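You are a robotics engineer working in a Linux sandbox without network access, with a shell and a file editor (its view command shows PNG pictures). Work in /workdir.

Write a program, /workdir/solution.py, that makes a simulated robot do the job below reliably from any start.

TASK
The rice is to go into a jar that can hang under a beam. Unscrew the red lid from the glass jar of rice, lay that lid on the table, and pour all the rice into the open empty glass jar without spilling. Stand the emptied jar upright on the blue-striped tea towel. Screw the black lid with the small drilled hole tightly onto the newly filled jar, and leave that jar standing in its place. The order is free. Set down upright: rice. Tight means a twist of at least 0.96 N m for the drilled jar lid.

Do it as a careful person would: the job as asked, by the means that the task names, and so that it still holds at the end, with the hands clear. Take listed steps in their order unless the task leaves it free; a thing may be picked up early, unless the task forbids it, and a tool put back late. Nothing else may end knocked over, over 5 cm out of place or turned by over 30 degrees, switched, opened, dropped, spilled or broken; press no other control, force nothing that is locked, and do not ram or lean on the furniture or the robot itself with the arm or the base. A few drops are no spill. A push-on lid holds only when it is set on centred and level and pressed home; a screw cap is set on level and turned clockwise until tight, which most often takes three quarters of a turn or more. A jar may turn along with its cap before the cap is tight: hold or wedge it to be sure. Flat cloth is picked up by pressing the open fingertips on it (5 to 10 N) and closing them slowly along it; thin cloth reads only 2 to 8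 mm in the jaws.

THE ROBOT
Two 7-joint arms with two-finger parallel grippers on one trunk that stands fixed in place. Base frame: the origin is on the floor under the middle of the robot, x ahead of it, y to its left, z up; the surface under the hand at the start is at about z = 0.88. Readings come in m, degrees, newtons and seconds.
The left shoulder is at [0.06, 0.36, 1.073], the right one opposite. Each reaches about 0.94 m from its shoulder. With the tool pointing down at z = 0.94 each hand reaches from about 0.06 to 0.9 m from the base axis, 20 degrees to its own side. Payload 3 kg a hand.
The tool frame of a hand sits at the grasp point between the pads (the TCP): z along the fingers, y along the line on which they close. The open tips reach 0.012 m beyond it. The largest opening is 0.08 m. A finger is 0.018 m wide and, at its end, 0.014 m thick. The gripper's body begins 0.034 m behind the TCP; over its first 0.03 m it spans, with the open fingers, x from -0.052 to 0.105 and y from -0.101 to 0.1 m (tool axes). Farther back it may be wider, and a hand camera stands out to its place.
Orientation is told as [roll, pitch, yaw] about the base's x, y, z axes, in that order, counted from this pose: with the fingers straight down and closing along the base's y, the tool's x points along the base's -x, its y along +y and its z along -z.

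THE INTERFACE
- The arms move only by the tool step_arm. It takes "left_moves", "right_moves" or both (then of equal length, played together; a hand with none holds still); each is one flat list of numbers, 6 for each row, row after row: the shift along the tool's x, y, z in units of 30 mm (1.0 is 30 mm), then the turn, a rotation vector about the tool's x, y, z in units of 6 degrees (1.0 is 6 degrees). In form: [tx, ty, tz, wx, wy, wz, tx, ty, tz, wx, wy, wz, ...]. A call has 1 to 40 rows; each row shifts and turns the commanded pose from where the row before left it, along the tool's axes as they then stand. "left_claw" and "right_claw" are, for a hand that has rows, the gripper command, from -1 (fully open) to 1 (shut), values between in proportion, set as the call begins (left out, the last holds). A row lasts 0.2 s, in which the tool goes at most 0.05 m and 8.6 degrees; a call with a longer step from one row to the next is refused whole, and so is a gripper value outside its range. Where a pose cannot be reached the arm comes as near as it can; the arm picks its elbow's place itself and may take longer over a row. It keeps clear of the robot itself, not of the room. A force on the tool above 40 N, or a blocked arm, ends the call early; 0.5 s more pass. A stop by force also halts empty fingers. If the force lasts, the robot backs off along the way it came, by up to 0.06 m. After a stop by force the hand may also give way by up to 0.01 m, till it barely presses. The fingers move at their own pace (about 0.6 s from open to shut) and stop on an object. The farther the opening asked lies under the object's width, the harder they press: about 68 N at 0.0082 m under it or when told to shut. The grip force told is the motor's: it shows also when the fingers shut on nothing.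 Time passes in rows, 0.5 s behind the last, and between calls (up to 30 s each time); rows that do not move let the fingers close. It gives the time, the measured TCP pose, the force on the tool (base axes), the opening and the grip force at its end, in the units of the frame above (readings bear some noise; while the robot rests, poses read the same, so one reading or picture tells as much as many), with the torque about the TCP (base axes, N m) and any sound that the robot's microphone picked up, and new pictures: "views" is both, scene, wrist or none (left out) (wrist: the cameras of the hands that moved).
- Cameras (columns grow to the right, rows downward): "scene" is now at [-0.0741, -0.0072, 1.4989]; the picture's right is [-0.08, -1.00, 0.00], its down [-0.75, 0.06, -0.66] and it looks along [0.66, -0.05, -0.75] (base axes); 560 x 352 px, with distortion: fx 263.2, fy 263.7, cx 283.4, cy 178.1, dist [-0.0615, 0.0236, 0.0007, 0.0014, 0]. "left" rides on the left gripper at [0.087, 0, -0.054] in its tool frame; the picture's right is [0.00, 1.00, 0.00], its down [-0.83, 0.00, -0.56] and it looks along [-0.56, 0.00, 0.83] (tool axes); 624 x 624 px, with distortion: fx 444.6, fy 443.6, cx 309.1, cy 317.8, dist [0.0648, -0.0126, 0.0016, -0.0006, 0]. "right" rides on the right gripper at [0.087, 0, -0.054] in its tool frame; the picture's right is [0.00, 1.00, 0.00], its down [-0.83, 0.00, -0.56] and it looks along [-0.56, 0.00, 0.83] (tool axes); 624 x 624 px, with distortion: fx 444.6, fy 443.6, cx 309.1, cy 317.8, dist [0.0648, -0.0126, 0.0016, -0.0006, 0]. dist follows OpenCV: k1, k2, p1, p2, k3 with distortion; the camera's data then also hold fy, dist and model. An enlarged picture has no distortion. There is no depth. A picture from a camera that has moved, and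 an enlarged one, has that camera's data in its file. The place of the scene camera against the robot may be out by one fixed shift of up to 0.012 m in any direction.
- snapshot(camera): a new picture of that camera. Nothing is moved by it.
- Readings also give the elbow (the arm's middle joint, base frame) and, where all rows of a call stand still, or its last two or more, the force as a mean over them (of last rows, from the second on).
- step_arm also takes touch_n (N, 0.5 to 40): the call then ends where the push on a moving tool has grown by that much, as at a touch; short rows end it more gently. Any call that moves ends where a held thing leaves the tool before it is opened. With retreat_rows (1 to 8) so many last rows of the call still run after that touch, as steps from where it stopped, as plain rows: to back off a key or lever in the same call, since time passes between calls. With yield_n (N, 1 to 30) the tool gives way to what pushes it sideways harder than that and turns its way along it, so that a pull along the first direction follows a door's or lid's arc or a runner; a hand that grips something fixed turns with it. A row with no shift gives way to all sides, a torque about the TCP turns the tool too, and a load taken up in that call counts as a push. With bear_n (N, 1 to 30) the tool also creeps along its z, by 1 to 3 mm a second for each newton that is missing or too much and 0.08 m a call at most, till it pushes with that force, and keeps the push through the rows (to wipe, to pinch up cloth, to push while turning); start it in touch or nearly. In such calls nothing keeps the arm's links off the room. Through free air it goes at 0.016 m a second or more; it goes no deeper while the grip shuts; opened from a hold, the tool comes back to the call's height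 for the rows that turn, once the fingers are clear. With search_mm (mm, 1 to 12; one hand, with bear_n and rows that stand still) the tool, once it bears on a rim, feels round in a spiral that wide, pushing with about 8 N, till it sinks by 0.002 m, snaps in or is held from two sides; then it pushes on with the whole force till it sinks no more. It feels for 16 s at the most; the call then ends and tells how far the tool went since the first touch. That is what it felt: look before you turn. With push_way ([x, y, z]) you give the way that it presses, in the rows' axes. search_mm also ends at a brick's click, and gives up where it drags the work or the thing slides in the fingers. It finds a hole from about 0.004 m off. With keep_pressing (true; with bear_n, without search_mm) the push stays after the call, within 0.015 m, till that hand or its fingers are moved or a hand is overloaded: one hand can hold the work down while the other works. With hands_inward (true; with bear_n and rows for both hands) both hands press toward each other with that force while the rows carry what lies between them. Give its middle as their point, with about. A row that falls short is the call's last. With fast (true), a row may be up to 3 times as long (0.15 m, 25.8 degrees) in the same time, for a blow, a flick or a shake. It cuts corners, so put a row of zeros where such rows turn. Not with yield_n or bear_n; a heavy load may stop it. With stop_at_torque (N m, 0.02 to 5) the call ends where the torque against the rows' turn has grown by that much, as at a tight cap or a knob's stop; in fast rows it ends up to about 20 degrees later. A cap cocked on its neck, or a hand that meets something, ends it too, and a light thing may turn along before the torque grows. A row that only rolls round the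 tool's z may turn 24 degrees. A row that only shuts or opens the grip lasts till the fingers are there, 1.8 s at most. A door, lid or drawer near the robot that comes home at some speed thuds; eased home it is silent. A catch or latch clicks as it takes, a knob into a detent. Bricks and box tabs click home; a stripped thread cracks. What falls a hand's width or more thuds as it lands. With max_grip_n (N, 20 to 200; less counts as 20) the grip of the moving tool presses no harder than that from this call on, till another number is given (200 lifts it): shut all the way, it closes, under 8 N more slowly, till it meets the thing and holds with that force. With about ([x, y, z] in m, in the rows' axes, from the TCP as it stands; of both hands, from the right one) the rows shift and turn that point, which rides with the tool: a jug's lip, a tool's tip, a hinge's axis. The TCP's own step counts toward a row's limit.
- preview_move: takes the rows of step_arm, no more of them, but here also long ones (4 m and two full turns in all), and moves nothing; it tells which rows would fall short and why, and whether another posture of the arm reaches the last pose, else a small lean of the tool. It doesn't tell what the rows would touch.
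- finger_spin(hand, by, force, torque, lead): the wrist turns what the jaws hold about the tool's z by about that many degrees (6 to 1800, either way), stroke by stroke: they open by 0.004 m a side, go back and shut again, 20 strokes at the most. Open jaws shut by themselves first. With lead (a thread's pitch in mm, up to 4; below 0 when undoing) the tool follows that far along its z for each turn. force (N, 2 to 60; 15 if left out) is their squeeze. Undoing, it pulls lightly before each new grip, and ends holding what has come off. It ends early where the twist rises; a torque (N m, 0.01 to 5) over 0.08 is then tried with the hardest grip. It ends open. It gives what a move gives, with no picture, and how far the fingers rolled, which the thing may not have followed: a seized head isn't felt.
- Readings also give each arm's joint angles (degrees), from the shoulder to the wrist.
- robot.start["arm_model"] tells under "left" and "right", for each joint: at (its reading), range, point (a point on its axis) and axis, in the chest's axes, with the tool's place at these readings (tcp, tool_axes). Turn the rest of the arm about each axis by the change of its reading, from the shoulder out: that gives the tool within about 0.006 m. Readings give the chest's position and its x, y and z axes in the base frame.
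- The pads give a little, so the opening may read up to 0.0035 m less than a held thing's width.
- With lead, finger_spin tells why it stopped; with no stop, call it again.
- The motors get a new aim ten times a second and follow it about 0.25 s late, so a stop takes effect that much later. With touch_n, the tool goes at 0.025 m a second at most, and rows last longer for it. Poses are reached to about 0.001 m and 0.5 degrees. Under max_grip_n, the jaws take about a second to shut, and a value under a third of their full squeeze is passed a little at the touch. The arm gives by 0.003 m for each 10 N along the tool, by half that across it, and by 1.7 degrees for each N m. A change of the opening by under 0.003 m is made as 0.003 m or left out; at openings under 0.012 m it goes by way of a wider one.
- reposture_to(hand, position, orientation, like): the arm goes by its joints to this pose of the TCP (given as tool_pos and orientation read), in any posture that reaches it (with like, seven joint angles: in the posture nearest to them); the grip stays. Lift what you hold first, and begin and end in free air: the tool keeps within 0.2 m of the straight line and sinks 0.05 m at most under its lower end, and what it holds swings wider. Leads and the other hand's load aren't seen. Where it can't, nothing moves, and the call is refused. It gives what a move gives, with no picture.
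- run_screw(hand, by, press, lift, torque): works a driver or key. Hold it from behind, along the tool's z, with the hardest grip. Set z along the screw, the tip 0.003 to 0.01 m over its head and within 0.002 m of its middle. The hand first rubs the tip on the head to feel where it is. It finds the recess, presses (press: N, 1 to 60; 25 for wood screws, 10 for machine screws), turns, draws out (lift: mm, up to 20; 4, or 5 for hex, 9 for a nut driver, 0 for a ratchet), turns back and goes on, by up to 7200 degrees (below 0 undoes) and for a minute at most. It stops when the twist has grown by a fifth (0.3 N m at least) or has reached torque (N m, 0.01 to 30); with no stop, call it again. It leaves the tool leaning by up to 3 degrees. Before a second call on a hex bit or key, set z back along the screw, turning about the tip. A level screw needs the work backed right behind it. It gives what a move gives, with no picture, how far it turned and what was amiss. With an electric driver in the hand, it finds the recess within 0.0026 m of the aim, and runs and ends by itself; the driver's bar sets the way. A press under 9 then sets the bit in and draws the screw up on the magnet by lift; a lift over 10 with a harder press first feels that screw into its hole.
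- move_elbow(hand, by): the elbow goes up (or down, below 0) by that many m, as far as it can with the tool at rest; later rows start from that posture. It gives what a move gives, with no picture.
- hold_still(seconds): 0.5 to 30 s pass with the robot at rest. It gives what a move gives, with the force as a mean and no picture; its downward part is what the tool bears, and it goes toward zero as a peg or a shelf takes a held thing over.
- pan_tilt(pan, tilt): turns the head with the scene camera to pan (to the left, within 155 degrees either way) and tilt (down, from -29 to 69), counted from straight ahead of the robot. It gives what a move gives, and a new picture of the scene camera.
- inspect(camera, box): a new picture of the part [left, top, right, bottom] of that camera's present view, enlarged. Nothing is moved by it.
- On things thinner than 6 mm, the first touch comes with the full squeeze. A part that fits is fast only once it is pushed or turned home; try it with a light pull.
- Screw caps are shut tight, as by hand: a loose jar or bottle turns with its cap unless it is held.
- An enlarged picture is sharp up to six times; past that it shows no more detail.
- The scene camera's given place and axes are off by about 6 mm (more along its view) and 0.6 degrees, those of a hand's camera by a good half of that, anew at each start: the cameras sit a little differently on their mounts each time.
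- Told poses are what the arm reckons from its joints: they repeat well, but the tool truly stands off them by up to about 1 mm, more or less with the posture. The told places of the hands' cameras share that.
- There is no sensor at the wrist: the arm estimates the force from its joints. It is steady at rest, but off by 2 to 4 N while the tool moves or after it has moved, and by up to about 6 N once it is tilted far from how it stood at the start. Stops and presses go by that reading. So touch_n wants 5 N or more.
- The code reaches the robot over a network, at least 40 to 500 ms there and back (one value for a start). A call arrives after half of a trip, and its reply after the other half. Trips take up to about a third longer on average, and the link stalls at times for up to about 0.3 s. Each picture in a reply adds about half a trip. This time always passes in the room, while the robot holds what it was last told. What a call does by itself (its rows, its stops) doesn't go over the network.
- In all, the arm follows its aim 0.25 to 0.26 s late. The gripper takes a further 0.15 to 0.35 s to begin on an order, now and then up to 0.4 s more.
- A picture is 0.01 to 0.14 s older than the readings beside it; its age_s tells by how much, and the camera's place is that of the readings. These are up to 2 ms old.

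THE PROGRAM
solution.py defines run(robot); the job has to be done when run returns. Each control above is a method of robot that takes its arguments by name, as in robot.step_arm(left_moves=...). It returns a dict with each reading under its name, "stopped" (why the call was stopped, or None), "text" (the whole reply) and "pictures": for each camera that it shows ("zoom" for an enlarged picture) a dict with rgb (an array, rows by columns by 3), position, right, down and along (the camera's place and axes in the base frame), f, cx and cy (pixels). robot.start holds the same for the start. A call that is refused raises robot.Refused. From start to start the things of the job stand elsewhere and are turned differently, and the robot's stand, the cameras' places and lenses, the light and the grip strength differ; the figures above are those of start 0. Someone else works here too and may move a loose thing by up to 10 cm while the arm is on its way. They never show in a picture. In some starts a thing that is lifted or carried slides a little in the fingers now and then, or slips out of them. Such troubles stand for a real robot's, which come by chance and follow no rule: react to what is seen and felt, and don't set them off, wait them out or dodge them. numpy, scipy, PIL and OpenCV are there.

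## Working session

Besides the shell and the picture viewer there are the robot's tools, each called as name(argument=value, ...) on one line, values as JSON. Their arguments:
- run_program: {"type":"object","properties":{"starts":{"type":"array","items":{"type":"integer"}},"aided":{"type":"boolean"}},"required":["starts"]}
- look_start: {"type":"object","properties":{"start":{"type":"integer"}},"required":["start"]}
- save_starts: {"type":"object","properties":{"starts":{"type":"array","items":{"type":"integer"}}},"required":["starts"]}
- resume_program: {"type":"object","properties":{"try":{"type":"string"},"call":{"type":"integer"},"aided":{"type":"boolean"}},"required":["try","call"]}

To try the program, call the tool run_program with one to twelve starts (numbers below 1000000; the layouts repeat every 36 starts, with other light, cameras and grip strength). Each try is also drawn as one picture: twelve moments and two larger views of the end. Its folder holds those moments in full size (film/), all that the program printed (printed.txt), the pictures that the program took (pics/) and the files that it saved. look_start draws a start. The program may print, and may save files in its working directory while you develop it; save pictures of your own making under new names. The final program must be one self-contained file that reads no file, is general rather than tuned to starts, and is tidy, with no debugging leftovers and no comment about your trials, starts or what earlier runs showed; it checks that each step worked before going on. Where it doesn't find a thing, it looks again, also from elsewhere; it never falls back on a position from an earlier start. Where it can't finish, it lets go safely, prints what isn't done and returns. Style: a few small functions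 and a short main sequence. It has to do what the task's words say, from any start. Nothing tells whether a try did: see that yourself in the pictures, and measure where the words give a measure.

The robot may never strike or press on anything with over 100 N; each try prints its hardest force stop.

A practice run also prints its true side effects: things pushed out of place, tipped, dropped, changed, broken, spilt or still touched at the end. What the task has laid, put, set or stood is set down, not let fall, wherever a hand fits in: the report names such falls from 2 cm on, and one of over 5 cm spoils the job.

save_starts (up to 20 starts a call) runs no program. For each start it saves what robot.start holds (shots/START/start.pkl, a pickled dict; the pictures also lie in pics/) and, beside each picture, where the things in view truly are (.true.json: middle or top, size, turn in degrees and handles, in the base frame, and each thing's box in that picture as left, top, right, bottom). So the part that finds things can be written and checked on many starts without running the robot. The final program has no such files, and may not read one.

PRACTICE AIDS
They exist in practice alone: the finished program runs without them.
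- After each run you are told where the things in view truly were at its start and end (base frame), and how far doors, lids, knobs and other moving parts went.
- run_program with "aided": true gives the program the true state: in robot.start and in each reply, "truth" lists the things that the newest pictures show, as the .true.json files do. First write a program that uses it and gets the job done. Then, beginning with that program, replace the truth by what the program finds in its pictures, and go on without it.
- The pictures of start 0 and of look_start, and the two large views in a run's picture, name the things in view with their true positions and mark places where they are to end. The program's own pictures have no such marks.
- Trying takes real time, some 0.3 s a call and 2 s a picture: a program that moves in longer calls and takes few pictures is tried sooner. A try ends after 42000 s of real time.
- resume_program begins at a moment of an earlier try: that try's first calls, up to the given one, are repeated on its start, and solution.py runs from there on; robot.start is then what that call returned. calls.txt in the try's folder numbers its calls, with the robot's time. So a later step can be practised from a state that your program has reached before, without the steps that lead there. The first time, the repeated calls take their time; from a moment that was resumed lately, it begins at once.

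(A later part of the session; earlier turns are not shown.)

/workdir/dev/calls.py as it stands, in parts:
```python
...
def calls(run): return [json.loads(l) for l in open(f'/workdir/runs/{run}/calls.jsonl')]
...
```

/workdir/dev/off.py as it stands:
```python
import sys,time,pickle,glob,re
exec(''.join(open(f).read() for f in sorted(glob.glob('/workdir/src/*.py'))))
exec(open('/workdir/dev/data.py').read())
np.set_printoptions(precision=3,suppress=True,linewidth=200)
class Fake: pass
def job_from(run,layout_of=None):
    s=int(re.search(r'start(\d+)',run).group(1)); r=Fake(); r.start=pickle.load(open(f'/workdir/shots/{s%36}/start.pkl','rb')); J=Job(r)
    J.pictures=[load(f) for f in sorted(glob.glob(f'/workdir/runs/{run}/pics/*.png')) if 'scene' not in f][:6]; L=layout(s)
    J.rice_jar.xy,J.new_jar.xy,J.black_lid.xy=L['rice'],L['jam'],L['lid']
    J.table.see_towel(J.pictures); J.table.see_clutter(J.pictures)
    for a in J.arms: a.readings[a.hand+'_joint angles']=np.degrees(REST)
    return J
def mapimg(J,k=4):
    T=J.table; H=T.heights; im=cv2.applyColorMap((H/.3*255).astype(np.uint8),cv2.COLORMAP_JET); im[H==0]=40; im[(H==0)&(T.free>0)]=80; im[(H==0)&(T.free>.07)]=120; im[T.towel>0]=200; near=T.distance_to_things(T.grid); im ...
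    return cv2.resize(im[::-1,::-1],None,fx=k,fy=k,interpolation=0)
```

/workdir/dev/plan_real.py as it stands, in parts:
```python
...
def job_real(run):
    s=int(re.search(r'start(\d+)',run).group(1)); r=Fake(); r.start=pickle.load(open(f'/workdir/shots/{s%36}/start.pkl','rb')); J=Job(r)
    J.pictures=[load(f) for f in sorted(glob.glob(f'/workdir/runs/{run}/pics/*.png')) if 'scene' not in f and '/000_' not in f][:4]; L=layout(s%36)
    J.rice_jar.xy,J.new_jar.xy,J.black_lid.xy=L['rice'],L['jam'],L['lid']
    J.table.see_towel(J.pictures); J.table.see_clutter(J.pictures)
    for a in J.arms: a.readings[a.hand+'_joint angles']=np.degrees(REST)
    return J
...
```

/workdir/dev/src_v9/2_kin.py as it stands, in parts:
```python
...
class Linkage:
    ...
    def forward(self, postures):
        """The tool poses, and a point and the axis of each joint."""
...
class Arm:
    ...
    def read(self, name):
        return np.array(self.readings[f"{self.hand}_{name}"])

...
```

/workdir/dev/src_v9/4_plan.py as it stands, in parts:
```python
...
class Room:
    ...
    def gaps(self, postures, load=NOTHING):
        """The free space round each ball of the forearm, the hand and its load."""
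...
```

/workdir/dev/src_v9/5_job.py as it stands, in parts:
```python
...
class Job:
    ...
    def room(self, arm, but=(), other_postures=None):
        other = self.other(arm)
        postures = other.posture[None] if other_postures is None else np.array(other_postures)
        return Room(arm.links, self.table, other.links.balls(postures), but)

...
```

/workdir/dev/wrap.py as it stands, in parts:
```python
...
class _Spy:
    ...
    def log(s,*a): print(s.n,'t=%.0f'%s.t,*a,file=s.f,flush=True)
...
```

run_program(starts=[174,145,149,150,151,152,155,197,164,141], aided=true)

```text
start 174: the program ran to its end; ended at 528 s after 265 calls; force stops 0; side effects: none; picture: runs/050_start174/film.png
truly, at the start (base frame, m): rice jar middle [0.34, -0.375, 0.942], turned 53.0 degrees; jam jar middle [0.456, -0.042, 0.942], turned -81.0 degrees; tea towel middle [0.672, 0.149, 0.881], its own corners [[0.488, 0.279, 0.882], [0.486, 0.036, 0.881], [0.847, 0.027, 0.882], [0.85, 0.27, 0.882]], 100% lying open; drill driver chuck middle [0.613, -0.555, 1.098], turned to 0.0 degrees (shut 0.0, open 360.0); gear slider middle [0.564, -0.641, 1.133], slid to 0.0 (shut 0.0, open 0.01); jar lid middle [0.34, -0.375, 1.001], turned 53.0 degrees; drill driver direction switch middle [0.567, -0.626, 1.062], slid to 0.004 (shut -0.004, open 0.004); drilled jar lid middle [0.34, 0.09, 0.885], turned -90.0 degrees; drill driver trigger middle [0.58, -0.613, 1.043], slid to -0.0 (shut 0.0, open 0.009)
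truly, at the end (base frame, m): rice jar middle [0.677, 0.156, 0.943], turned 87.0 degrees; jam jar middle [0.454, -0.035, 0.942], turned -89.0 degrees; tea towel middle [0.672, 0.149, 0.881], its own corners [[0.488, 0.279, 0.882], [0.486, 0.036, 0.881], [0.847, 0.027, 0.882], [0.85, 0.27, 0.882]], 100% lying open; gear slider middle [0.564, -0.641, 1.133], slid to 0.0 (shut 0.0, open 0.01); drill driver chuck middle [0.613, -0.555, 1.098], turned to 0.0 degrees (shut 0.0, open 360.0); drill driver direction switch middle [0.567, -0.626, 1.062], slid to 0.004 (shut -0.004, open 0.004); drill driver middle [0.56, -0.636, 1.017], turned 55.0 degrees; drill driver trigger middle [0.58, -0.613, 1.043], slid to -0.0 (shut 0.0, open 0.009); drill driver battery release middle [0.602, -0.574, 0.91], turned to -0.0 degrees (shut 0.0, open 10.0)
truly, parts that move: drill driver chuck turns from 0 (shut) to 360 (open) degrees: 0 at the start, 0 to 0 on the way, 0 at the end; gear slider slides from 0 (shut) to 10 (open) mm: 0 at the start, 0 to 0 on the way, 0 at the end; drill driver direction switch slides from -4 (shut) to 4 (open) mm: 4 at the start, 4 to 4 on the way, 4 at the end; drill driver trigger slides from 0 (shut) to 9 (open) mm: -0 at the start, -0 to -0 on the way, -0 at the end; drill driver battery release turns from 0 (shut) to 10 (open) degrees: -0 at the start, -0 to -0 on the way, -0 at the end
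Done.

start 145: the program ran to its end; ended at 641 s after 265 calls; force stops 0; side effects: none; picture: runs/050_start145/film.png
truly, at the start (base frame, m): rice jar middle [0.361, -0.346, 0.942], turned 161.0 degrees; jam jar middle [0.344, -0.096, 0.942], turned -82.0 degrees; tea towel middle [0.672, 0.2, 0.881], its own corners [[0.488, 0.329, 0.882], [0.486, 0.086, 0.881], [0.847, 0.077, 0.882], [0.85, 0.32, 0.882]], 100% lying open; drill driver chuck middle [0.613, -0.505, 1.098], turned to 0.0 degrees (shut 0.0, open 360.0); jar lid middle [0.361, -0.346, 1.001], turned 161.0 degrees; gear slider middle [0.564, -0.59, 1.133], slid to 0.0 (shut 0.0, open 0.01); drill driver trigger middle [0.58, -0.563, 1.043], slid to -0.0 (shut 0.0, open 0.009); drill driver middle [0.56, -0.586, 1.017], turned 55.0 degrees; timber block middle [0.54, -0.21, 0.902], turned -86.0 degrees; wood screw middle [0.514, -0.399, 0.887], turned 16.0 degrees
truly, at the end (base frame, m): rice jar middle [0.675, 0.21, 0.943], turned -136.0 degrees; jam jar middle [0.343, -0.096, 0.942], turned -84.0 degrees; tea towel middle [0.672, 0.2, 0.881], its own corners [[0.488, 0.329, 0.882], [0.486, 0.086, 0.881], [0.847, 0.077, 0.882], [0.85, 0.32, 0.882]], 100% lying open; gear slider middle [0.564, -0.59, 1.133], slid to 0.0 (shut 0.0, open 0.01); drill driver chuck middle [0.613, -0.505, 1.098], turned to 0.0 degrees (shut 0.0, open 360.0); drill driver middle [0.56, -0.586, 1.017], turned 55.0 degrees; drill driver trigger middle [0.58, -0.563, 1.043], slid to -0.0 (shut 0.0, open 0.009); battery pack middle [0.574, -0.573, 0.906], turned 53.0 degrees; drill driver battery release middle [0.602, -0.524, 0.91], turned to -0.0 degrees (shut 0.0, open 10.0)
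truly, parts that move: drill driver chuck turns from 0 (shut) to 360 (open) degrees: 0 at the start, 0 to 0 on the way, 0 at the end; gear slider slides from 0 (shut) to 10 (open) mm: 0 at the start, 0 to 0 on the way, 0 at the end; drill driver trigger slides from 0 (shut) to 9 (open) mm: -0 at the start, -0 to -0 on the way, -0 at the end; drill driver battery release turns from 0 (shut) to 10 (open) degrees: -0 at the start, -0 to -0 on the way, -0 at the end; drill driver direction switch slides from -4 (shut) to 4 (open) mm: 4 at the start, 4 to 4 on the way, 4 at the end
Done.

start 149: the program ran to its end; ended at 613 s after 263 calls; force stops 0; side effects: none; picture: runs/050_start149/film.png
truly, at the start (base frame, m): rice jar middle [0.374, -0.255, 0.942], turned -29.0 degrees; jam jar middle [0.419, -0.015, 0.942], turned 105.0 degrees; tea towel middle [0.672, 0.249, 0.881], its own corners [[0.488, 0.379, 0.882], [0.486, 0.136, 0.881], [0.847, 0.127, 0.882], [0.85, 0.37, 0.882]], 100% lying open; drill driver chuck middle [0.613, -0.455, 1.098], turned to 0.0 degrees (shut 0.0, open 360.0); jar lid middle [0.374, -0.255, 1.001], turned -29.0 degrees; drill driver direction switch middle [0.567, -0.526, 1.062], slid to 0.004 (shut -0.004, open 0.004); drill driver trigger middle [0.58, -0.513, 1.043], slid to -0.0 (shut 0.0, open 0.009); drill driver middle [0.56, -0.536, 1.017], turned 55.0 degrees; timber block middle [0.54, -0.16, 0.902], turned -86.0 degrees; wood screw middle [0.546, -0.349, 0.887], turned 166.0 degrees; wood screw middle [0.514, -0.35, 0.887], turned 16.0 degrees; wood screw middle [0.557, -0.351, 0.887], turned -149.0 degrees; wood screw middle [0.528, -0.351, 0.887], turned -19.0 degrees; screw tin middle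 [0.53, -0.35, 0.888], turned -90.0 degrees; cross screwdriver middle [0.67, -0.35, 0.895], turned -82.0 degrees; wood screw middle [0.503, -0.35, 0.887], turned -29.0 degrees
truly, at the end (base frame, m): rice jar middle [0.666, 0.266, 0.943], turned -1.0 degrees; jam jar middle [0.416, -0.017, 0.942], turned 120.0 degrees; tea towel middle [0.672, 0.249, 0.881], its own corners [[0.488, 0.379, 0.882], [0.486, 0.136, 0.881], [0.847, 0.127, 0.882], [0.85, 0.37, 0.882]], 100% lying open; gear slider middle [0.564, -0.541, 1.133], slid to 0.0 (shut 0.0, open 0.01); drill driver direction switch middle [0.567, -0.526, 1.062], slid to 0.004 (shut -0.004, open 0.004); drill driver chuck middle [0.613, -0.455, 1.098], turned to 0.0 degrees (shut 0.0, open 360.0); drill driver middle [0.56, -0.536, 1.017], turned 55.0 degrees; drill driver trigger middle [0.58, -0.513, 1.043], slid to -0.0 (shut 0.0, open 0.009); battery pack middle [0.574, -0.523, 0.906], turned 53.0 degrees
truly, parts that move: drill driver chuck turns from 0 (shut) to 360 (open) degrees: 0 at the start, 0 to 0 on the way, 0 at the end; drill driver direction switch slides from -4 (shut) to 4 (open) mm: 4 at the start, 4 to 4 on the way, 4 at the end; drill driver trigger slides from 0 (shut) to 9 (open) mm: -0 at the start, -0 to -0 on the way, -0 at the end; drill driver battery release turns from 0 (shut) to 10 (open) degrees: -0 at the start, -0 to -0 on the way, -0 at the end; gear slider slides from 0 (shut) to 10 (open) mm: 0 at the start, 0 to 0 on the way, 0 at the end
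Done.

start 150: the program ran to its end; ended at 536 s after 258 calls; force stops 0; side effects: none; picture: runs/050_start150/film.png
truly, at the start (base frame, m): rice jar middle [0.291, -0.147, 0.942], turned -135.0 degrees; jam jar middle [0.34, 0.006, 0.942], turned -114.0 degrees; tea towel middle [0.672, 0.25, 0.881], its own corners [[0.488, 0.379, 0.882], [0.486, 0.136, 0.881], [0.847, 0.127, 0.882], [0.85, 0.37, 0.882]], 100% lying open; jar lid middle [0.291, -0.147, 1.001], turned -135.0 degrees; timber block middle [0.54, -0.16, 0.902], turned -86.0 degrees; drill driver chuck middle [0.613, -0.455, 1.098], turned to 0.0 degrees (shut 0.0, open 360.0); drilled jar lid middle [0.34, 0.19, 0.885], turned -90.0 degrees
truly, at the end (base frame, m): rice jar middle [0.675, 0.259, 0.943], turned -75.0 degrees; jam jar middle [0.34, 0.007, 0.942], turned -116.0 degrees; tea towel middle [0.672, 0.25, 0.881], its own corners [[0.488, 0.379, 0.882], [0.486, 0.136, 0.881], [0.847, 0.127, 0.882], [0.85, 0.37, 0.882]], 100% lying open; gear slider middle [0.564, -0.54, 1.133], slid to 0.0 (shut 0.0, open 0.01); drill driver direction switch middle [0.568, -0.526, 1.062], slid to 0.004 (shut -0.004, open 0.004); drill driver chuck middle [0.613, -0.455, 1.098], turned to 0.0 degrees (shut 0.0, open 360.0); drill driver middle [0.56, -0.536, 1.017], turned 55.0 degrees; drill driver trigger middle [0.58, -0.513, 1.043], slid to -0.0 (shut 0.0, open 0.009); battery pack middle [0.574, -0.523, 0.906], turned 53.0 degrees
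truly, parts that move: drill driver chuck turns from 0 (shut) to 360 (open) degrees: 0 at the start, 0 to 0 on the way, 0 at the end; drill driver direction switch slides from -4 (shut) to 4 (open) mm: 4 at the start, 4 to 4 on the way, 4 at the end; drill driver trigger slides from 0 (shut) to 9 (open) mm: -0 at the start, -0 to -0 on the way, -0 at the end; gear slider slides from 0 (shut) to 10 (open) mm: 0 at the start, 0 to 0 on the way, 0 at the end; drill driver battery release turns from 0 (shut) to 10 (open) degrees: -0 at the start, -0 to -0 on the way, -0 at the end
Done.

start 151: the program ran to its end; ended at 441 s after 246 calls; force stops 0; side effects: none; picture: runs/050_start151/film.png
truly, at the start (base frame, m): rice jar middle [0.406, -0.298, 0.942], turned -76.0 degrees; jam jar middle [0.573, -0.011, 0.942], turned 87.0 degrees; tea towel middle [0.822, 0.249, 0.881], its own corners [[0.638, 0.379, 0.882], [0.636, 0.136, 0.881], [0.997, 0.127, 0.882], [1.0, 0.37, 0.882]], 100% lying open; jar lid middle [0.406, -0.298, 1.001], turned -76.0 degrees; drilled jar lid middle [0.49, 0.19, 0.885], turned -90.0 degrees; drill driver chuck middle [0.763, -0.455, 1.098], turned to 0.0 degrees (shut 0.0, open 360.0)
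truly, at the end (base frame, m): rice jar middle [0.818, 0.261, 0.943], turned -16.0 degrees; jam jar middle [0.573, -0.011, 0.942], turned 87.0 degrees; tea towel middle [0.822, 0.249, 0.881], its own corners [[0.638, 0.379, 0.882], [0.636, 0.136, 0.881], [0.997, 0.127, 0.882], [1.0, 0.37, 0.882]], 100% lying open; drill driver direction switch middle [0.717, -0.526, 1.062], slid to 0.004 (shut -0.004, open 0.004); drill driver middle [0.71, -0.536, 1.017], turned 55.0 degrees; drill driver chuck middle [0.763, -0.455, 1.098], turned to 0.0 degrees (shut 0.0, open 360.0); drill driver trigger middle [0.73, -0.513, 1.043], slid to -0.0 (shut 0.0, open 0.009)
truly, parts that move: drill driver chuck turns from 0 (shut) to 360 (open) degrees: 0 at the start, 0 to 0 on the way, 0 at the end; drill driver direction switch slides from -4 (shut) to 4 (open) mm: 4 at the start, 4 to 4 on the way, 4 at the end; drill driver trigger slides from 0 (shut) to 9 (open) mm: -0 at the start, -0 to -0 on the way, -0 at the end; gear slider slides from 0 (shut) to 10 (open) mm: 0 at the start, 0 to 0 on the way, 0 at the end; drill driver battery release turns from 0 (shut) to 10 (open) degrees: -0 at the start, -0 to -0 on the way, -0 at the end
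While standing the emptied jar on the towel: the emptied jar is not on the towel.
While standing the emptied jar on the towel: there is no clear way to reach the rice jar.
While standing the emptied jar on the towel: there is no clear way to reach the rice jar.
While standing the emptied jar on the towel: there is no clear way to reach the rice jar.
While standing the emptied jar on the towel: there is no clear way to reach the rice jar.
Not done: standing the emptied jar on the towel; setting the black lid on; tightening the black lid; leaving the filled jar in its place

start 152: the program ran to its end; ended at 557 s after 264 calls; force stops 0; side effects: none; picture: runs/050_start152/film.png
truly, at the start (base frame, m): rice jar middle [0.232, -0.047, 0.942], turned -163.0 degrees; jam jar middle [0.506, 0.05, 0.942], turned -35.0 degrees; tea towel middle [0.672, 0.25, 0.881], its own corners [[0.488, 0.379, 0.882], [0.486, 0.136, 0.881], [0.847, 0.127, 0.882], [0.85, 0.37, 0.882]], 100% lying open; timber block middle [0.54, -0.16, 0.902], turned -86.0 degrees; jar lid middle [0.232, -0.047, 1.001], turned -163.0 degrees; drill driver chuck middle [0.613, -0.455, 1.098], turned to 0.0 degrees (shut 0.0, open 360.0)
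truly, at the end (base frame, m): rice jar middle [0.681, 0.263, 0.943], turned -104.0 degrees; jam jar middle [0.506, 0.05, 0.942], turned -38.0 degrees; tea towel middle [0.672, 0.25, 0.881], its own corners [[0.488, 0.379, 0.882], [0.486, 0.136, 0.881], [0.847, 0.127, 0.882], [0.85, 0.37, 0.882]], 100% lying open; gear slider middle [0.564, -0.54, 1.133], slid to 0.0 (shut 0.0, open 0.01); drill driver direction switch middle [0.568, -0.526, 1.062], slid to 0.004 (shut -0.004, open 0.004); drill driver chuck middle [0.613, -0.455, 1.098], turned to 0.0 degrees (shut 0.0, open 360.0); drill driver middle [0.56, -0.536, 1.017], turned 55.0 degrees; drill driver trigger middle [0.58, -0.513, 1.043], slid to -0.0 (shut 0.0, open 0.009); battery pack middle [0.574, -0.523, 0.906], turned 53.0 degrees
truly, parts that move: drill driver chuck turns from 0 (shut) to 360 (open) degrees: 0 at the start, 0 to 0 on the way, 0 at the end; drill driver trigger slides from 0 (shut) to 9 (open) mm: -0 at the start, -0 to -0 on the way, -0 at the end; drill driver battery release turns from 0 (shut) to 10 (open) degrees: -0 at the start, -0 to -0 on the way, -0 at the end; drill driver direction switch slides from -4 (shut) to 4 (open) mm: 4 at the start, 4 to 4 on the way, 4 at the end; gear slider slides from 0 (shut) to 10 (open) mm: 0 at the start, 0 to 0 on the way, 0 at the end
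Done.

start 155: the program ran to its end; ended at 552 s after 269 calls; force stops 0; side effects: none; picture: runs/050_start155/film.png
truly, at the start (base frame, m): rice jar middle [0.425, -0.336, 0.942], turned 110.0 degrees; jam jar middle [0.416, 0.036, 0.942], turned -49.0 degrees; tea towel middle [0.722, 0.2, 0.881], its own corners [[0.538, 0.329, 0.882], [0.536, 0.086, 0.881], [0.897, 0.077, 0.882], [0.9, 0.32, 0.882]], 100% lying open; jar lid middle [0.425, -0.336, 1.001], turned 110.0 degrees; drilled jar lid middle [0.39, 0.14, 0.885], turned -90.0 degrees; drill driver chuck middle [0.663, -0.505, 1.098], turned to 0.0 degrees (shut 0.0, open 360.0)
truly, at the end (base frame, m): rice jar middle [0.72, 0.218, 0.943], turned -120.0 degrees; jam jar middle [0.414, 0.036, 0.942], turned -50.0 degrees; tea towel middle [0.722, 0.2, 0.881], its own corners [[0.538, 0.329, 0.882], [0.536, 0.086, 0.881], [0.897, 0.077, 0.882], [0.9, 0.32, 0.882]], 100% lying open; gear slider middle [0.614, -0.59, 1.133], slid to 0.0 (shut 0.0, open 0.01); drill driver chuck middle [0.663, -0.505, 1.098], turned to 0.0 degrees (shut 0.0, open 360.0); drill driver direction switch middle [0.618, -0.576, 1.062], slid to 0.004 (shut -0.004, open 0.004); drill driver middle [0.61, -0.586, 1.017], turned 55.0 degrees; drill driver trigger middle [0.63, -0.563, 1.043], slid to -0.0 (shut 0.0, open 0.009)
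truly, parts that move: drill driver chuck turns from 0 (shut) to 360 (open) degrees: 0 at the start, 0 to 0 on the way, 0 at the end; drill driver trigger slides from 0 (shut) to 9 (open) mm: -0 at the start, -0 to -0 on the way, -0 at the end; gear slider slides from 0 (shut) to 10 (open) mm: 0 at the start, 0 to 0 on the way, 0 at the end; drill driver direction switch slides from -4 (shut) to 4 (open) mm: 4 at the start, 4 to 4 on the way, 4 at the end; drill driver battery release turns from 0 (shut) to 10 (open) degrees: -0 at the start, -0 to -0 on the way, -0 at the end
While standing the emptied jar on the towel: there is no clear way to set the rice jar down.
Done.

start 197: the program ran to its end; ended at 510 s after 255 calls; force stops 0; side effects: none; picture: runs/050_start197/film.png
truly, at the start (base frame, m): rice jar middle [0.403, -0.368, 0.942], turned -1.0 degrees; jam jar middle [0.34, 0.026, 0.942], turned 84.0 degrees; tea towel middle [0.672, 0.199, 0.881], its own corners [[0.488, 0.329, 0.882], [0.486, 0.086, 0.881], [0.847, 0.077, 0.882], [0.85, 0.32, 0.882]], 100% lying open; jar lid middle [0.403, -0.368, 1.001], turned -1.0 degrees; drill driver chuck middle [0.613, -0.505, 1.098], turned to 0.0 degrees (shut 0.0, open 360.0); drill driver trigger middle [0.58, -0.563, 1.043], slid to -0.0 (shut 0.0, open 0.009); drill driver middle [0.56, -0.586, 1.017], turned 55.0 degrees; timber block middle [0.54, -0.21, 0.902], turned -86.0 degrees; wood screw middle [0.514, -0.4, 0.887], turned 16.0 degrees; wood screw middle [0.503, -0.4, 0.887], turned -29.0 degrees; wood screw middle [0.546, -0.399, 0.887], turned 166.0 degrees; wood screw middle [0.528, -0.401, 0.887], turned -19.0 degrees; screw tin middle [0.53, -0.4,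 0.888], turned -90.0 degrees; wood screw middle [0.557, -0.401, 0.887], turned -149.0 degrees; drilled jar lid middle [0.34, 0.14, 0.885], turned -90.0 degrees
truly, at the end (base frame, m): rice jar middle [0.677, 0.206, 0.944], turned -1.0 degrees; jam jar middle [0.339, 0.026, 0.942], turned 82.0 degrees; tea towel middle [0.672, 0.199, 0.881], its own corners [[0.488, 0.329, 0.882], [0.486, 0.086, 0.881], [0.847, 0.077, 0.882], [0.85, 0.32, 0.882]], 100% lying open; gear slider middle [0.564, -0.591, 1.133], slid to 0.0 (shut 0.0, open 0.01); drill driver chuck middle [0.613, -0.505, 1.098], turned to 0.0 degrees (shut 0.0, open 360.0); drill driver middle [0.56, -0.586, 1.017], turned 55.0 degrees; drill driver trigger middle [0.58, -0.563, 1.043], slid to -0.0 (shut 0.0, open 0.009); battery pack middle [0.574, -0.573, 0.906], turned 53.0 degrees
truly, parts that move: drill driver chuck turns from 0 (shut) to 360 (open) degrees: 0 at the start, 0 to 0 on the way, 0 at the end; drill driver trigger slides from 0 (shut) to 9 (open) mm: -0 at the start, -0 to -0 on the way, -0 at the end; drill driver battery release turns from 0 (shut) to 10 (open) degrees: -0 at the start, -0 to -0 on the way, -0 at the end; gear slider slides from 0 (shut) to 10 (open) mm: 0 at the start, 0 to 0 on the way, 0 at the end; drill driver direction switch slides from -4 (shut) to 4 (open) mm: 4 at the start, 4 to 4 on the way, 4 at the end
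Done.

start 164: the program ran to its end; ended at 725 s after 340 calls; force stops 1, the hardest at 40 N; side effects: none; picture: runs/050_start164/film.png
truly, at the start (base frame, m): rice jar middle [0.466, -0.343, 0.942], turned 27.0 degrees; jam jar middle [0.494, -0.016, 0.942], turned 42.0 degrees; tea towel middle [0.722, 0.199, 0.881], its own corners [[0.538, 0.329, 0.882], [0.536, 0.086, 0.881], [0.897, 0.077, 0.882], [0.9, 0.32, 0.882]], 100% lying open; jar lid middle [0.466, -0.343, 1.001], turned 27.0 degrees; drill driver chuck middle [0.663, -0.505, 1.098], turned to 0.0 degrees (shut 0.0, open 360.0); timber block middle [0.59, -0.21, 0.902], turned -86.0 degrees; drill driver trigger middle [0.63, -0.563, 1.043], slid to -0.0 (shut 0.0, open 0.009)
truly, at the end (base frame, m): rice jar middle [0.721, 0.207, 0.943], turned 112.0 degrees; jam jar middle [0.493, -0.016, 0.942], turned 40.0 degrees; tea towel middle [0.722, 0.199, 0.881], its own corners [[0.538, 0.329, 0.882], [0.536, 0.086, 0.881], [0.897, 0.077, 0.882], [0.9, 0.32, 0.882]], 100% lying open; gear slider middle [0.614, -0.591, 1.133], slid to 0.0 (shut 0.0, open 0.01); drill driver chuck middle [0.663, -0.505, 1.098], turned to 0.0 degrees (shut 0.0, open 360.0); drill driver direction switch middle [0.617, -0.576, 1.062], slid to 0.004 (shut -0.004, open 0.004); drill driver middle [0.61, -0.586, 1.017], turned 55.0 degrees; drill driver trigger middle [0.63, -0.563, 1.043], slid to -0.0 (shut 0.0, open 0.009)
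truly, parts that move: drill driver chuck turns from 0 (shut) to 360 (open) degrees: 0 at the start, 0 to 0 on the way, 0 at the end; drill driver trigger slides from 0 (shut) to 9 (open) mm: -0 at the start, -0 to -0 on the way, -0 at the end; gear slider slides from 0 (shut) to 10 (open) mm: 0 at the start, 0 to 0 on the way, 0 at the end; drill driver direction switch slides from -4 (shut) to 4 (open) mm: 4 at the start, 4 to 4 on the way, 4 at the end; drill driver battery release turns from 0 (shut) to 10 (open) degrees: -0 at the start, -0 to -0 on the way, -0 at the end
While pouring the rice: the rice jar slipped out of the hand.
While standing the emptied jar on the towel: the left arm did not get through: stopped in row 5 (left hand): the force on the tool passed its limit at 40 N (the readings are from after the stop); the commanded pose is now the measured one.
Done.

start 141: the program ran to its end; ended at 407 s after 226 calls; force stops 0; side effects: none; picture: runs/050_start141/film.png
truly, at the start (base frame, m): rice jar middle [0.277, -0.182, 0.942], turned 106.0 degrees; jam jar middle [0.4, -0.117, 0.942], turned -168.0 degrees; tea towel middle [0.672, 0.2, 0.881], its own corners [[0.488, 0.329, 0.882], [0.486, 0.086, 0.881], [0.847, 0.077, 0.882], [0.85, 0.32, 0.882]], 100% lying open; drill driver chuck middle [0.613, -0.505, 1.098], turned to 0.0 degrees (shut 0.0, open 360.0); gear slider middle [0.564, -0.59, 1.133], slid to 0.0 (shut 0.0, open 0.01); drill driver direction switch middle [0.568, -0.576, 1.062], slid to 0.004 (shut -0.004, open 0.004); drill driver trigger middle [0.58, -0.563, 1.043], slid to -0.0 (shut 0.0, open 0.009); drill driver middle [0.56, -0.586, 1.017], turned 55.0 degrees; jar lid middle [0.277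, -0.182, 1.001], turned 106.0 degrees; wood screw middle [0.514, -0.399, 0.887], turned 16.0 degrees
truly, at the end (base frame, m): rice jar middle [0.276, -0.183, 0.942], turned 105.0 degrees; jam jar middle [0.4, -0.117, 0.942], turned -168.0 degrees; tea towel middle [0.672, 0.2, 0.881], its own corners [[0.488, 0.329, 0.882], [0.486, 0.086, 0.881], [0.847, 0.077, 0.882], [0.85, 0.32, 0.882]], 100% lying open; gear slider middle [0.564, -0.59, 1.133], slid to 0.0 (shut 0.0, open 0.01); drill driver chuck middle [0.613, -0.505, 1.098], turned to 0.0 degrees (shut 0.0, open 360.0); drill driver direction switch middle [0.568, -0.576, 1.062], slid to 0.004 (shut -0.004, open 0.004); drill driver middle [0.56, -0.586, 1.017], turned 55.0 degrees; drill driver trigger middle [0.58, -0.563, 1.043], slid to -0.0 (shut 0.0, open 0.009); battery pack middle [0.574, -0.573, 0.906], turned 53.0 degrees; drill driver battery release middle [0.602, -0.524, 0.91], turned to -0.0 degrees (shut 0.0, open 10.0)
truly, parts that move: drill driver chuck turns from 0 (shut) to 360 (open) degrees: 0 at the start, 0 to 0 on the way, 0 at the end; gear slider slides from 0 (shut) to 10 (open) mm: 0 at the start, 0 to 0 on the way, 0 at the end; drill driver direction switch slides from -4 (shut) to 4 (open) mm: 4 at the start, 4 to 4 on the way, 4 at the end; drill driver trigger slides from 0 (shut) to 9 (open) mm: -0 at the start, -0 to -0 on the way, -0 at the end; drill driver battery release turns from 0 (shut) to 10 (open) degrees: -0 at the start, -0 to -0 on the way, -0 at the end
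While unscrewing the red lid and laying it down: the red lid slipped out of the hand.
While unscrewing the red lid and laying it down: there is no clear way to set the red lid down.
While unscrewing the red lid and laying it down: there is no clear way to set the red lid down.
While unscrewing the red lid and laying it down: there is no clear way to set the red lid down.
While unscrewing the red lid and laying it down: there is no clear way to set the red lid down.
Not done: unscrewing the red lid and laying it down; pouring the rice; standing the emptied jar on the towel; setting the black lid on; tightening the black lid; leaving the filled jar in its place
```

```bash
cd /workdir && for s in 151 155; do echo == $s; sed -n '/ stand_on_towel/,$p' runs/050_start$s/log.txt | cut -c1-200 | head -24; done; echo == 141; sed -n '/ lay_down/,$p' runs/050_start141/log.txt | cut -c1-200 | head -50
```

```text
== 151
150 t=291 stand_on_towel
152 t=296 carry left 
153 t=301 set_down left
154 t=306    left {'touch_n': 6} [0.8148, 0.2586, 0.9422] F [-1.4, -1.7, 4.3] Tz 0.03 -0.06 w 0.0684 g 68.0 eft hand): the force on the tool changed by as much as was asked; the commanded pose now l
156 t=311 check rice jar
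158 t=311   !! stand_on_towel the emptied jar is not on the towel 
158 t=311 withdraw
162 t=320 stand_on_towel
162 t=320 survey
162 t=320 withdraw
182 t=348 shift rice jar  
182 t=348   !! shift there is no clear way to reach the rice jar 
182 t=348   !! stand_on_towel there is no clear way to reach the rice jar 
182 t=348 withdraw
182 t=348 stand_on_towel
182 t=348 survey
182 t=348 withdraw
204 t=380 shift rice jar  
204 t=380   !! shift there is no clear way to reach the rice jar 
204 t=380   !! stand_on_towel there is no clear way to reach the rice jar 
204 t=380 withdraw
204 t=380 stand_on_towel
204 t=380 survey
204 t=380 withdraw
== 155
146 t=299 stand_on_towel
148 t=303 carry left 
148 t=303   !! carry there is no clear way to set the rice jar down 
148 t=303   !! stand_on_towel there is no clear way to set the rice jar down 
148 t=303 withdraw
148 t=303 carry left 
149 t=307 set_down left
150 t=313    left {'touch_n': 6} [0.3001, 0.2391, 0.942] F [3.0, -0.6, -1.4] Tz 0.63 0.16 w 0.0688 g 59.1 eft hand): the force on the tool changed by as much as was asked; the commanded pose now l
156 t=324 stand_on_towel
156 t=324 survey
156 t=324 withdraw
176 t=355 shift rice jar  
181 t=365 pick left rice jar 
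182 t=365   look left rice jar [0.3001 0.2415] shift 1.8 match 0.67 err [-0.9  0.5] tool [-0.9 -0.5]
184 t=371    left {'touch_n': 8} [0.3003, 0.2414, 0.9975] F [-1.0, -0.8, -0.1] Tz 0.31 0.15 w 0.0798 g 0.0 
185 t=373 carry left 
186 t=379    moved rice jar [0.721, 0.217, 0.977] tilt 0  in left [ 1  1 60]
186 t=379 set_down left
187 t=384    left {'touch_n': 6} [0.7197, 0.2168, 1.0035] F [-0.5, 0.6, -1.4] Tz 0.17 0.15 w 0.0615 g 67.4 eft hand): the force on the tool changed by as much as was asked; the commanded pose now l
189 t=387    left {'touch_n': 6} [0.7199, 0.2171, 1.0032] F [-0.3, 0.2, 0.9] Tz 0.08 0.15 w 0.0615 g 66.9 ft hand): the force on the tool changed by as much as was asked; the commanded pose now li
191 t=391 check rice jar
197 t=400   look left rice jar [0.7194 0.2186] shift 1.6 match 0.71 err [-0.6  0.6] tool [ 0.2 -0.8]
199 t=400 set_lid_on
199 t=400 is_capped second jar black lid
== 141
120 t=207 lay_down red lid
120 t=207 carry right 
121 t=212    moved jar lid [0.329, -0.446, 0.888] tilt 179 FREE (was [0.276, -0.183, 1.062])
121 t=212    right {} [0.3096, -0.4747, 1.0641] F [-0.3, -0.8, -2.8] Tz -0.23 -0.11 w 0.0126 g 0.0 ight hand): the held thing left the tool; the commanded pose is now the measured one
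121 t=212   !! carry the red lid slipped out of the hand 
121 t=212   !! lay_down the red lid slipped out of the hand 
121 t=212   !! open_jar the red lid slipped out of the hand 
121 t=212 withdraw
122 t=214    moved jar lid [0.329, -0.445, 0.885] tilt 180 FREE (was [0.329, -0.446, 0.888])
131 t=232 open_jar
131 t=232 is_capped rice jar red lid
135 t=238 lay_down red lid
135 t=238 make_room red lid
135 t=238 survey
135 t=238 withdraw
164 t=278   look right red lid [ 0.3282 -0.445 ] shift 2.5 match 0.87 err [-0.8  0. ] tool [0.7 0. ]
164 t=278 shift red lid  
167 t=288 pick right red lid 
168 t=288   look right red lid [ 0.3282 -0.4455] shift 0.5 match 0.86 err [-0.8 -0.5] tool [ 0.9 -0.1]
170 t=293    right {'touch_n': 8} [0.3286, -0.446, 0.895] F [-0.3, 0.7, -1.2] Tz 0.09 0.14 w 0.0798 g 0.1 
171 t=295 carry right 
171 t=295   !! carry there is no clear way to set the red lid down 
171 t=295   !! shift there is no clear way to set the red lid down 
171 t=295   !! lay_down there is no clear way to set the red lid down 
171 t=295   !! open_jar there is no clear way to set the red lid down 
171 t=295 withdraw
171 t=295 carry right 
171 t=295   !! carry there is no clear way to set the red lid down 
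171 t=295 set_down right
172 t=296    right {'touch_n': 6} [0.3287, -0.446, 0.8949] F [-0.5, -0.2, 2.1] Tz 0.08 0.14 w 0.0674 g 67.9 
178 t=307 open_jar
178 t=307 is_capped rice jar red lid
178 t=307 lay_down red lid
178 t=307 make_room red lid
178 t=307 shift red lid  
183 t=321 pick right red lid 
184 t=321   look right red lid [ 0.3287 -0.4455] shift 0.5 match 0.87 err [-0.3  0.5] tool [0.  0.6]
186 t=326    right {'touch_n': 8} [0.3288, -0.4459, 0.893] F [-0.8, -0.3, -1.8] Tz -0.04 0.09 w 0.0796 g 0.2 
187 t=328 carry right 
187 t=328   !! carry there is no clear way to set the red lid down 
187 t=328   !! shift there is no clear way to set the red lid down 
187 t=328   !! lay_down there is no clear way to set the red lid down 
187 t=328   !! open_jar there is no clear way to set the red lid down 
187 t=328 withdraw
187 t=328 carry right 
187 t=328   !! carry there is no clear way to set the red lid down 
187 t=328 set_down right
188 t=330    right {'touch_n': 6} [0.3287, -0.4456, 0.8946] F [-1.1, -0.1, -1.5] Tz -0.07 0.06 w 0.0674 g 67.8 
194 t=341 open_jar
194 t=341 is_capped rice jar red lid
```

```bash
cd /workdir && sed -n '/ pour/,/set_lid_on/p' runs/050_start164/log.txt | sed 's/np.float64//g' | cut -c1-220 | head -90
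```

```text
122 t=235 pour
126 t=243 withdraw
127 t=246    moved rice jar [0.469, -0.34, 0.942] tilt 0  in left [-3 -5  5]
132 t=258 relocate rice jar
132 t=258   plan_hold rice jar [ 0.4  -0.11] 10 [('left', 0, (58.2)), ('left', 0, (58.2))] 6s
132 t=258   plan_hold rice jar [ 0.45 -0.15] 4 [('left', 0, (60.1)), ('left', 0, (60.1))] 5s
132 t=258   plan_hold rice jar [ 0.36 -0.06] 3 [('left', 0, (58.5)), ('left', 0, (58.5))] 11s
132 t=258   plan_hold rice jar [ 0.39 -0.17] 3 [('left', -30, (59.4)), ('left', -30, (59.5))] 4s
132 t=258   plan_hold rice jar [ 0.34 -0.12] 12 [('left', -30, (59.7)), ('left', -30, (59.8))] 8s
132 t=258   plan_hold rice jar [0.36 0.  ] 10 [('right', 15, (57.2)), ('left', 0, (57.9))] 7s
132 t=258   plan_hold rice jar [ 0.33 -0.18] 22 [('left', -30, (60.3)), ('left', -30, (60.3))] 6s
132 t=258   plan_hold rice jar [ 0.3  -0.07] 12 [('left', -90, (60.9)), ('left', -90, (60.9))] 9s
132 t=258 shift rice jar  
137 t=296 pick right rice jar 
138 t=296   look right rice jar [ 0.4675 -0.3397] shift 3.8 match 0.67 err [-0.5  0.3] tool [0.3 0.5]
140 t=301    right {'touch_n': 8} [0.4677, -0.3396, 0.9972] F [-1.8, 1.6, -0.1] Tz 0.09 0.02 w 0.08 g 0.1 
141 t=304 carry right 
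142 t=306    moved rice jar [0.435, -0.287, 0.942] tilt 0 FREE (was [0.468, -0.34, 0.943])
142 t=306    right {} [0.409, -0.2458, 1.0367] F [-0.5, 0.4, -1.7] Tz 0.11 0.0 w 0.0 g 24.1 ght hand): the held thing left the tool; the commanded pose is now the measured one
142 t=306   !! carry the rice jar slipped out of the hand 
142 t=306   !! shift the rice jar slipped out of the hand 
142 t=306   !! relocate the rice jar slipped out of the hand 
142 t=306   !! pour the rice jar slipped out of the hand 
142 t=306 withdraw
148 t=318 pour
148 t=318 hold rice jar
148 t=318 survey
148 t=318 withdraw
174 t=359   look right rice jar [ 0.4337 -0.2868] shift 0.5 match 0.67 err [-1.3  0.2] tool [1.  0.8]
174 t=359   plan_hold rice jar [ 0.4337 -0.2868] 3 [('left', -30, (61.7)), ('left', -30, (61.9))] 4s
184 t=382   look left rice jar [ 0.4372 -0.2868] shift 3.5 match 0.57 err [2.2 0.2] tool [-0.  -1.4]
191 t=393   look right rice jar [ 0.4352 -0.2873] shift 2.1 match 0.64 err [ 0.2 -0.3] tool [0.3 0.1]
194 t=398   look right rice jar [ 0.4352 -0.2873] shift 0.0 match 0.67 err [ 0.2 -0.3] tool [0.3 0.1]
199 t=414    moved rice jar [0.494, 0.094, 0.975] tilt 1  in left [-8  0  4]
204 t=424   look right second jar [ 0.4943 -0.016 ] shift 1.1 match 0.63 err [0.3 0. ] tool [0.2 0. ]
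205 t=424   slip 6,0.0 at 60 true 7,-0 w 0.0705
207 t=429   slip 8,0.0 at 75 true 8,0 w 0.0705
209 t=434   slip 8,0.0 at 90 true 8,0 w 0.0705
211 t=438   slip 8,0.0 at 105 true 8,-0 w 0.0705
213 t=442   slip 8,0.0 at 120 true 8,-0 w 0.0705
215 t=446   slip 8,0.0 at 135 true 7,0 w 0.0705
217 t=451   slip 8,0.0 at 150 true 7,0 w 0.0705
220 t=466    moved rice jar [0.493, 0.094, 0.976] tilt 0  in left [-15   0   3]
221 t=466 stand_on_towel
223 t=470 carry left 
224 t=475 set_down left
225 t=480    left {'touch_n': 6} [0.7257, 0.212, 0.9579] F [0.0, -2.2, 0.4] Tz 0.03 0.01 w 0.0703 g 67.5 eft hand): the force on the tool changed by as much as was asked; the commanded pose now l
227 t=483    left {'touch_n': 6} [0.7258, 0.2122, 0.9583] F [-1.0, -1.4, -0.5] Tz -0.05 0.02 w 0.0705 g 68.2 ft hand): the force on the tool passed its limit at 40 N (the readings are from after the 
227 t=483   !! set_down the left arm did not get through: stopped in row 5 (left hand): the force on the tool passed its limit at 40 N (the readings are from after the stop); the commanded pose is now the measured one 
227 t=483   !! stand_on_towel the left arm did not get through: stopped in row 5 (left hand): the force on the tool passed its limit at 40 N (the readings are from after the stop); the commanded pose is now the measured 
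227 t=483 withdraw
227 t=483 carry left 
228 t=487 set_down left
229 t=492    left {'touch_n': 6} [0.4802, 0.2602, 0.957] F [-1.4, 0.1, -1.4] Tz -0.21 0.0 w 0.0703 g 67.5 eft hand): the force on the tool changed by as much as was asked; the commanded pose now l
231 t=494    left {'touch_n': 6} [0.4801, 0.2599, 0.9569] F [-1.2, -2.1, -1.3] Tz -0.16 0.01 w 0.0703 g 68.0 ft hand): the force on the tool changed by as much as was asked; the commanded pose now li
232 t=497    moved rice jar [0.485, 0.26, 0.942] tilt 0  in left [-15   4   3]
236 t=507 stand_on_towel
236 t=507 survey
236 t=507 withdraw
257 t=540 shift rice jar  
260 t=546 pick left rice jar 
261 t=546   look left rice jar [0.4851 0.2589] shift 5.4 match 0.66 err [1.1 0.9] tool [1.3 0.5]
263 t=552    left {'touch_n': 8} [0.4859, 0.2587, 0.9966] F [-1.2, -0.5, 0.5] Tz 0.06 -0.04 w 0.08 g 0.1 
264 t=554 carry left 
265 t=558    moved rice jar [0.721, 0.207, 0.982] tilt 0  in left [-2  0 55]
265 t=558 set_down left
266 t=564    left {'touch_n': 6} [0.7224, 0.2085, 0.9975] F [-0.2, 0.3, -0.7] Tz -0.04 0.1 w 0.0648 g 68.1 eft hand): the force on the tool changed by as much as was asked; the commanded pose now l
268 t=569 check rice jar
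270 t=570   look left rice jar [0.7219 0.207 ] shift 1.6 match 0.71 err [ 0.9 -0. ] tool [0.4 0.8]
272 t=570 set_lid_on
```

View /workdir/runs/050_start141/film.png

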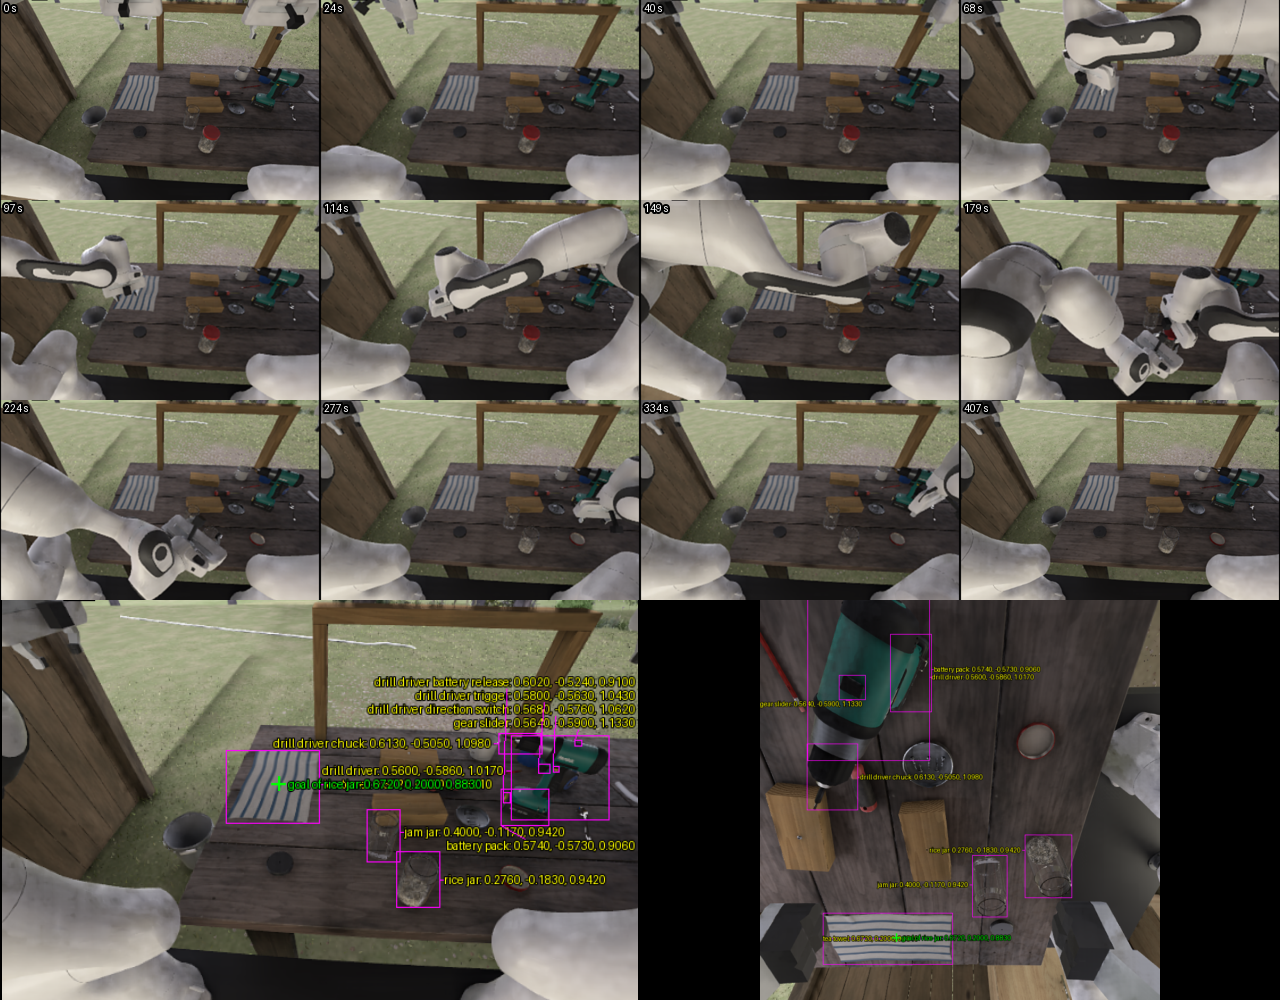

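```bash
cd /workdir && cat > dev/t26.py <<'E'
exec(open('/workdir/dev/plan_real.py').read().split("if __name__")[0])
import json
def at(run,n):
    J=job_real(run)
    for c in map(json.loads,open(f'runs/{run}/calls.jsonl')):
        if c['n']<=n and 'left_tool_pos' in c: J.arms[0].readings.update(c)
    return J
if __name__=='__main__':
  for run,n,h in (('050_start141',171,1),('050_start155',148,0),('050_start164',126,0),('049_start161',None,0)):
    if n is None: n=int(re.search(r'(\d+) t=\d+ withdraw',open(f'runs/{run}/log.txt').read().split(' pour')[1])[1])
    J=at(run,n); a=J.arms[h]; q=a.posture
    print(run,n,np.degrees(q),'spare',np.degrees(np.minimum(q-a.links.limits[0],a.links.limits[1]-q)).round(1))
    p=a.links.forward(q[None])[0][0]; print('  model miss',(p-a.pose)[:3,3]*1e3,'gaps',(J.room(a,[J.rice_jar]).gaps(q[None])[0]*1e3).round().astype(int))
E
python3 dev/t26.py
```

```text
050_start141 171 [ 30.2 -46.  -64.7 172.3 -58.7  49.9  -8.9] spare [133.8  53.   99.3   1.7 105.3  82.9 127.9]
  model miss [-0.688  0.022 -0.067] gaps [177 121  76 134 124 136  67  59  89  59  89  59  89  59  89  15  35  15  35 131 133 133  78 101 126  70  80]
050_start155 148 [ 66.8  -4.1  -2.3 163.5 -99.7  86.7 -20.6] spare [ 97.2  94.9 161.7  10.5  64.3  92.3 139.6]
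  model miss [ 0.115  0.183 -0.061] gaps [191 143 108  36  30  56 113  56  56  56  55  34  55   3  30  74  74   8  12  67  67  67  33  65  70  65  73]
050_start164 126 [  68.9   45.5   -3.3   89.9 -133.    54.4  -28.9] spare [ 95.1  53.5 160.7  83.9  31.   87.4 147.9]
  model miss [0.593 0.365 0.419] gaps [186 166 126 109  96  41  73  46  46  46  46  46  46  46  46  58  64  64  64  30  30  30  24  41  51 132 116]
049_start161 124 [ 44.   45.6  19.2  91.7 135.1  47.1  18.4] spare [120.   53.4 144.8  82.3  28.9  80.1 100.6]
  model miss [-0.594 -0.973  0.51 ] gaps [193 139  86  93  63  29  79  10  10  46  46  46  46  46  46  33  42  64  64  30  30  30  24  15  51  91  96]
```

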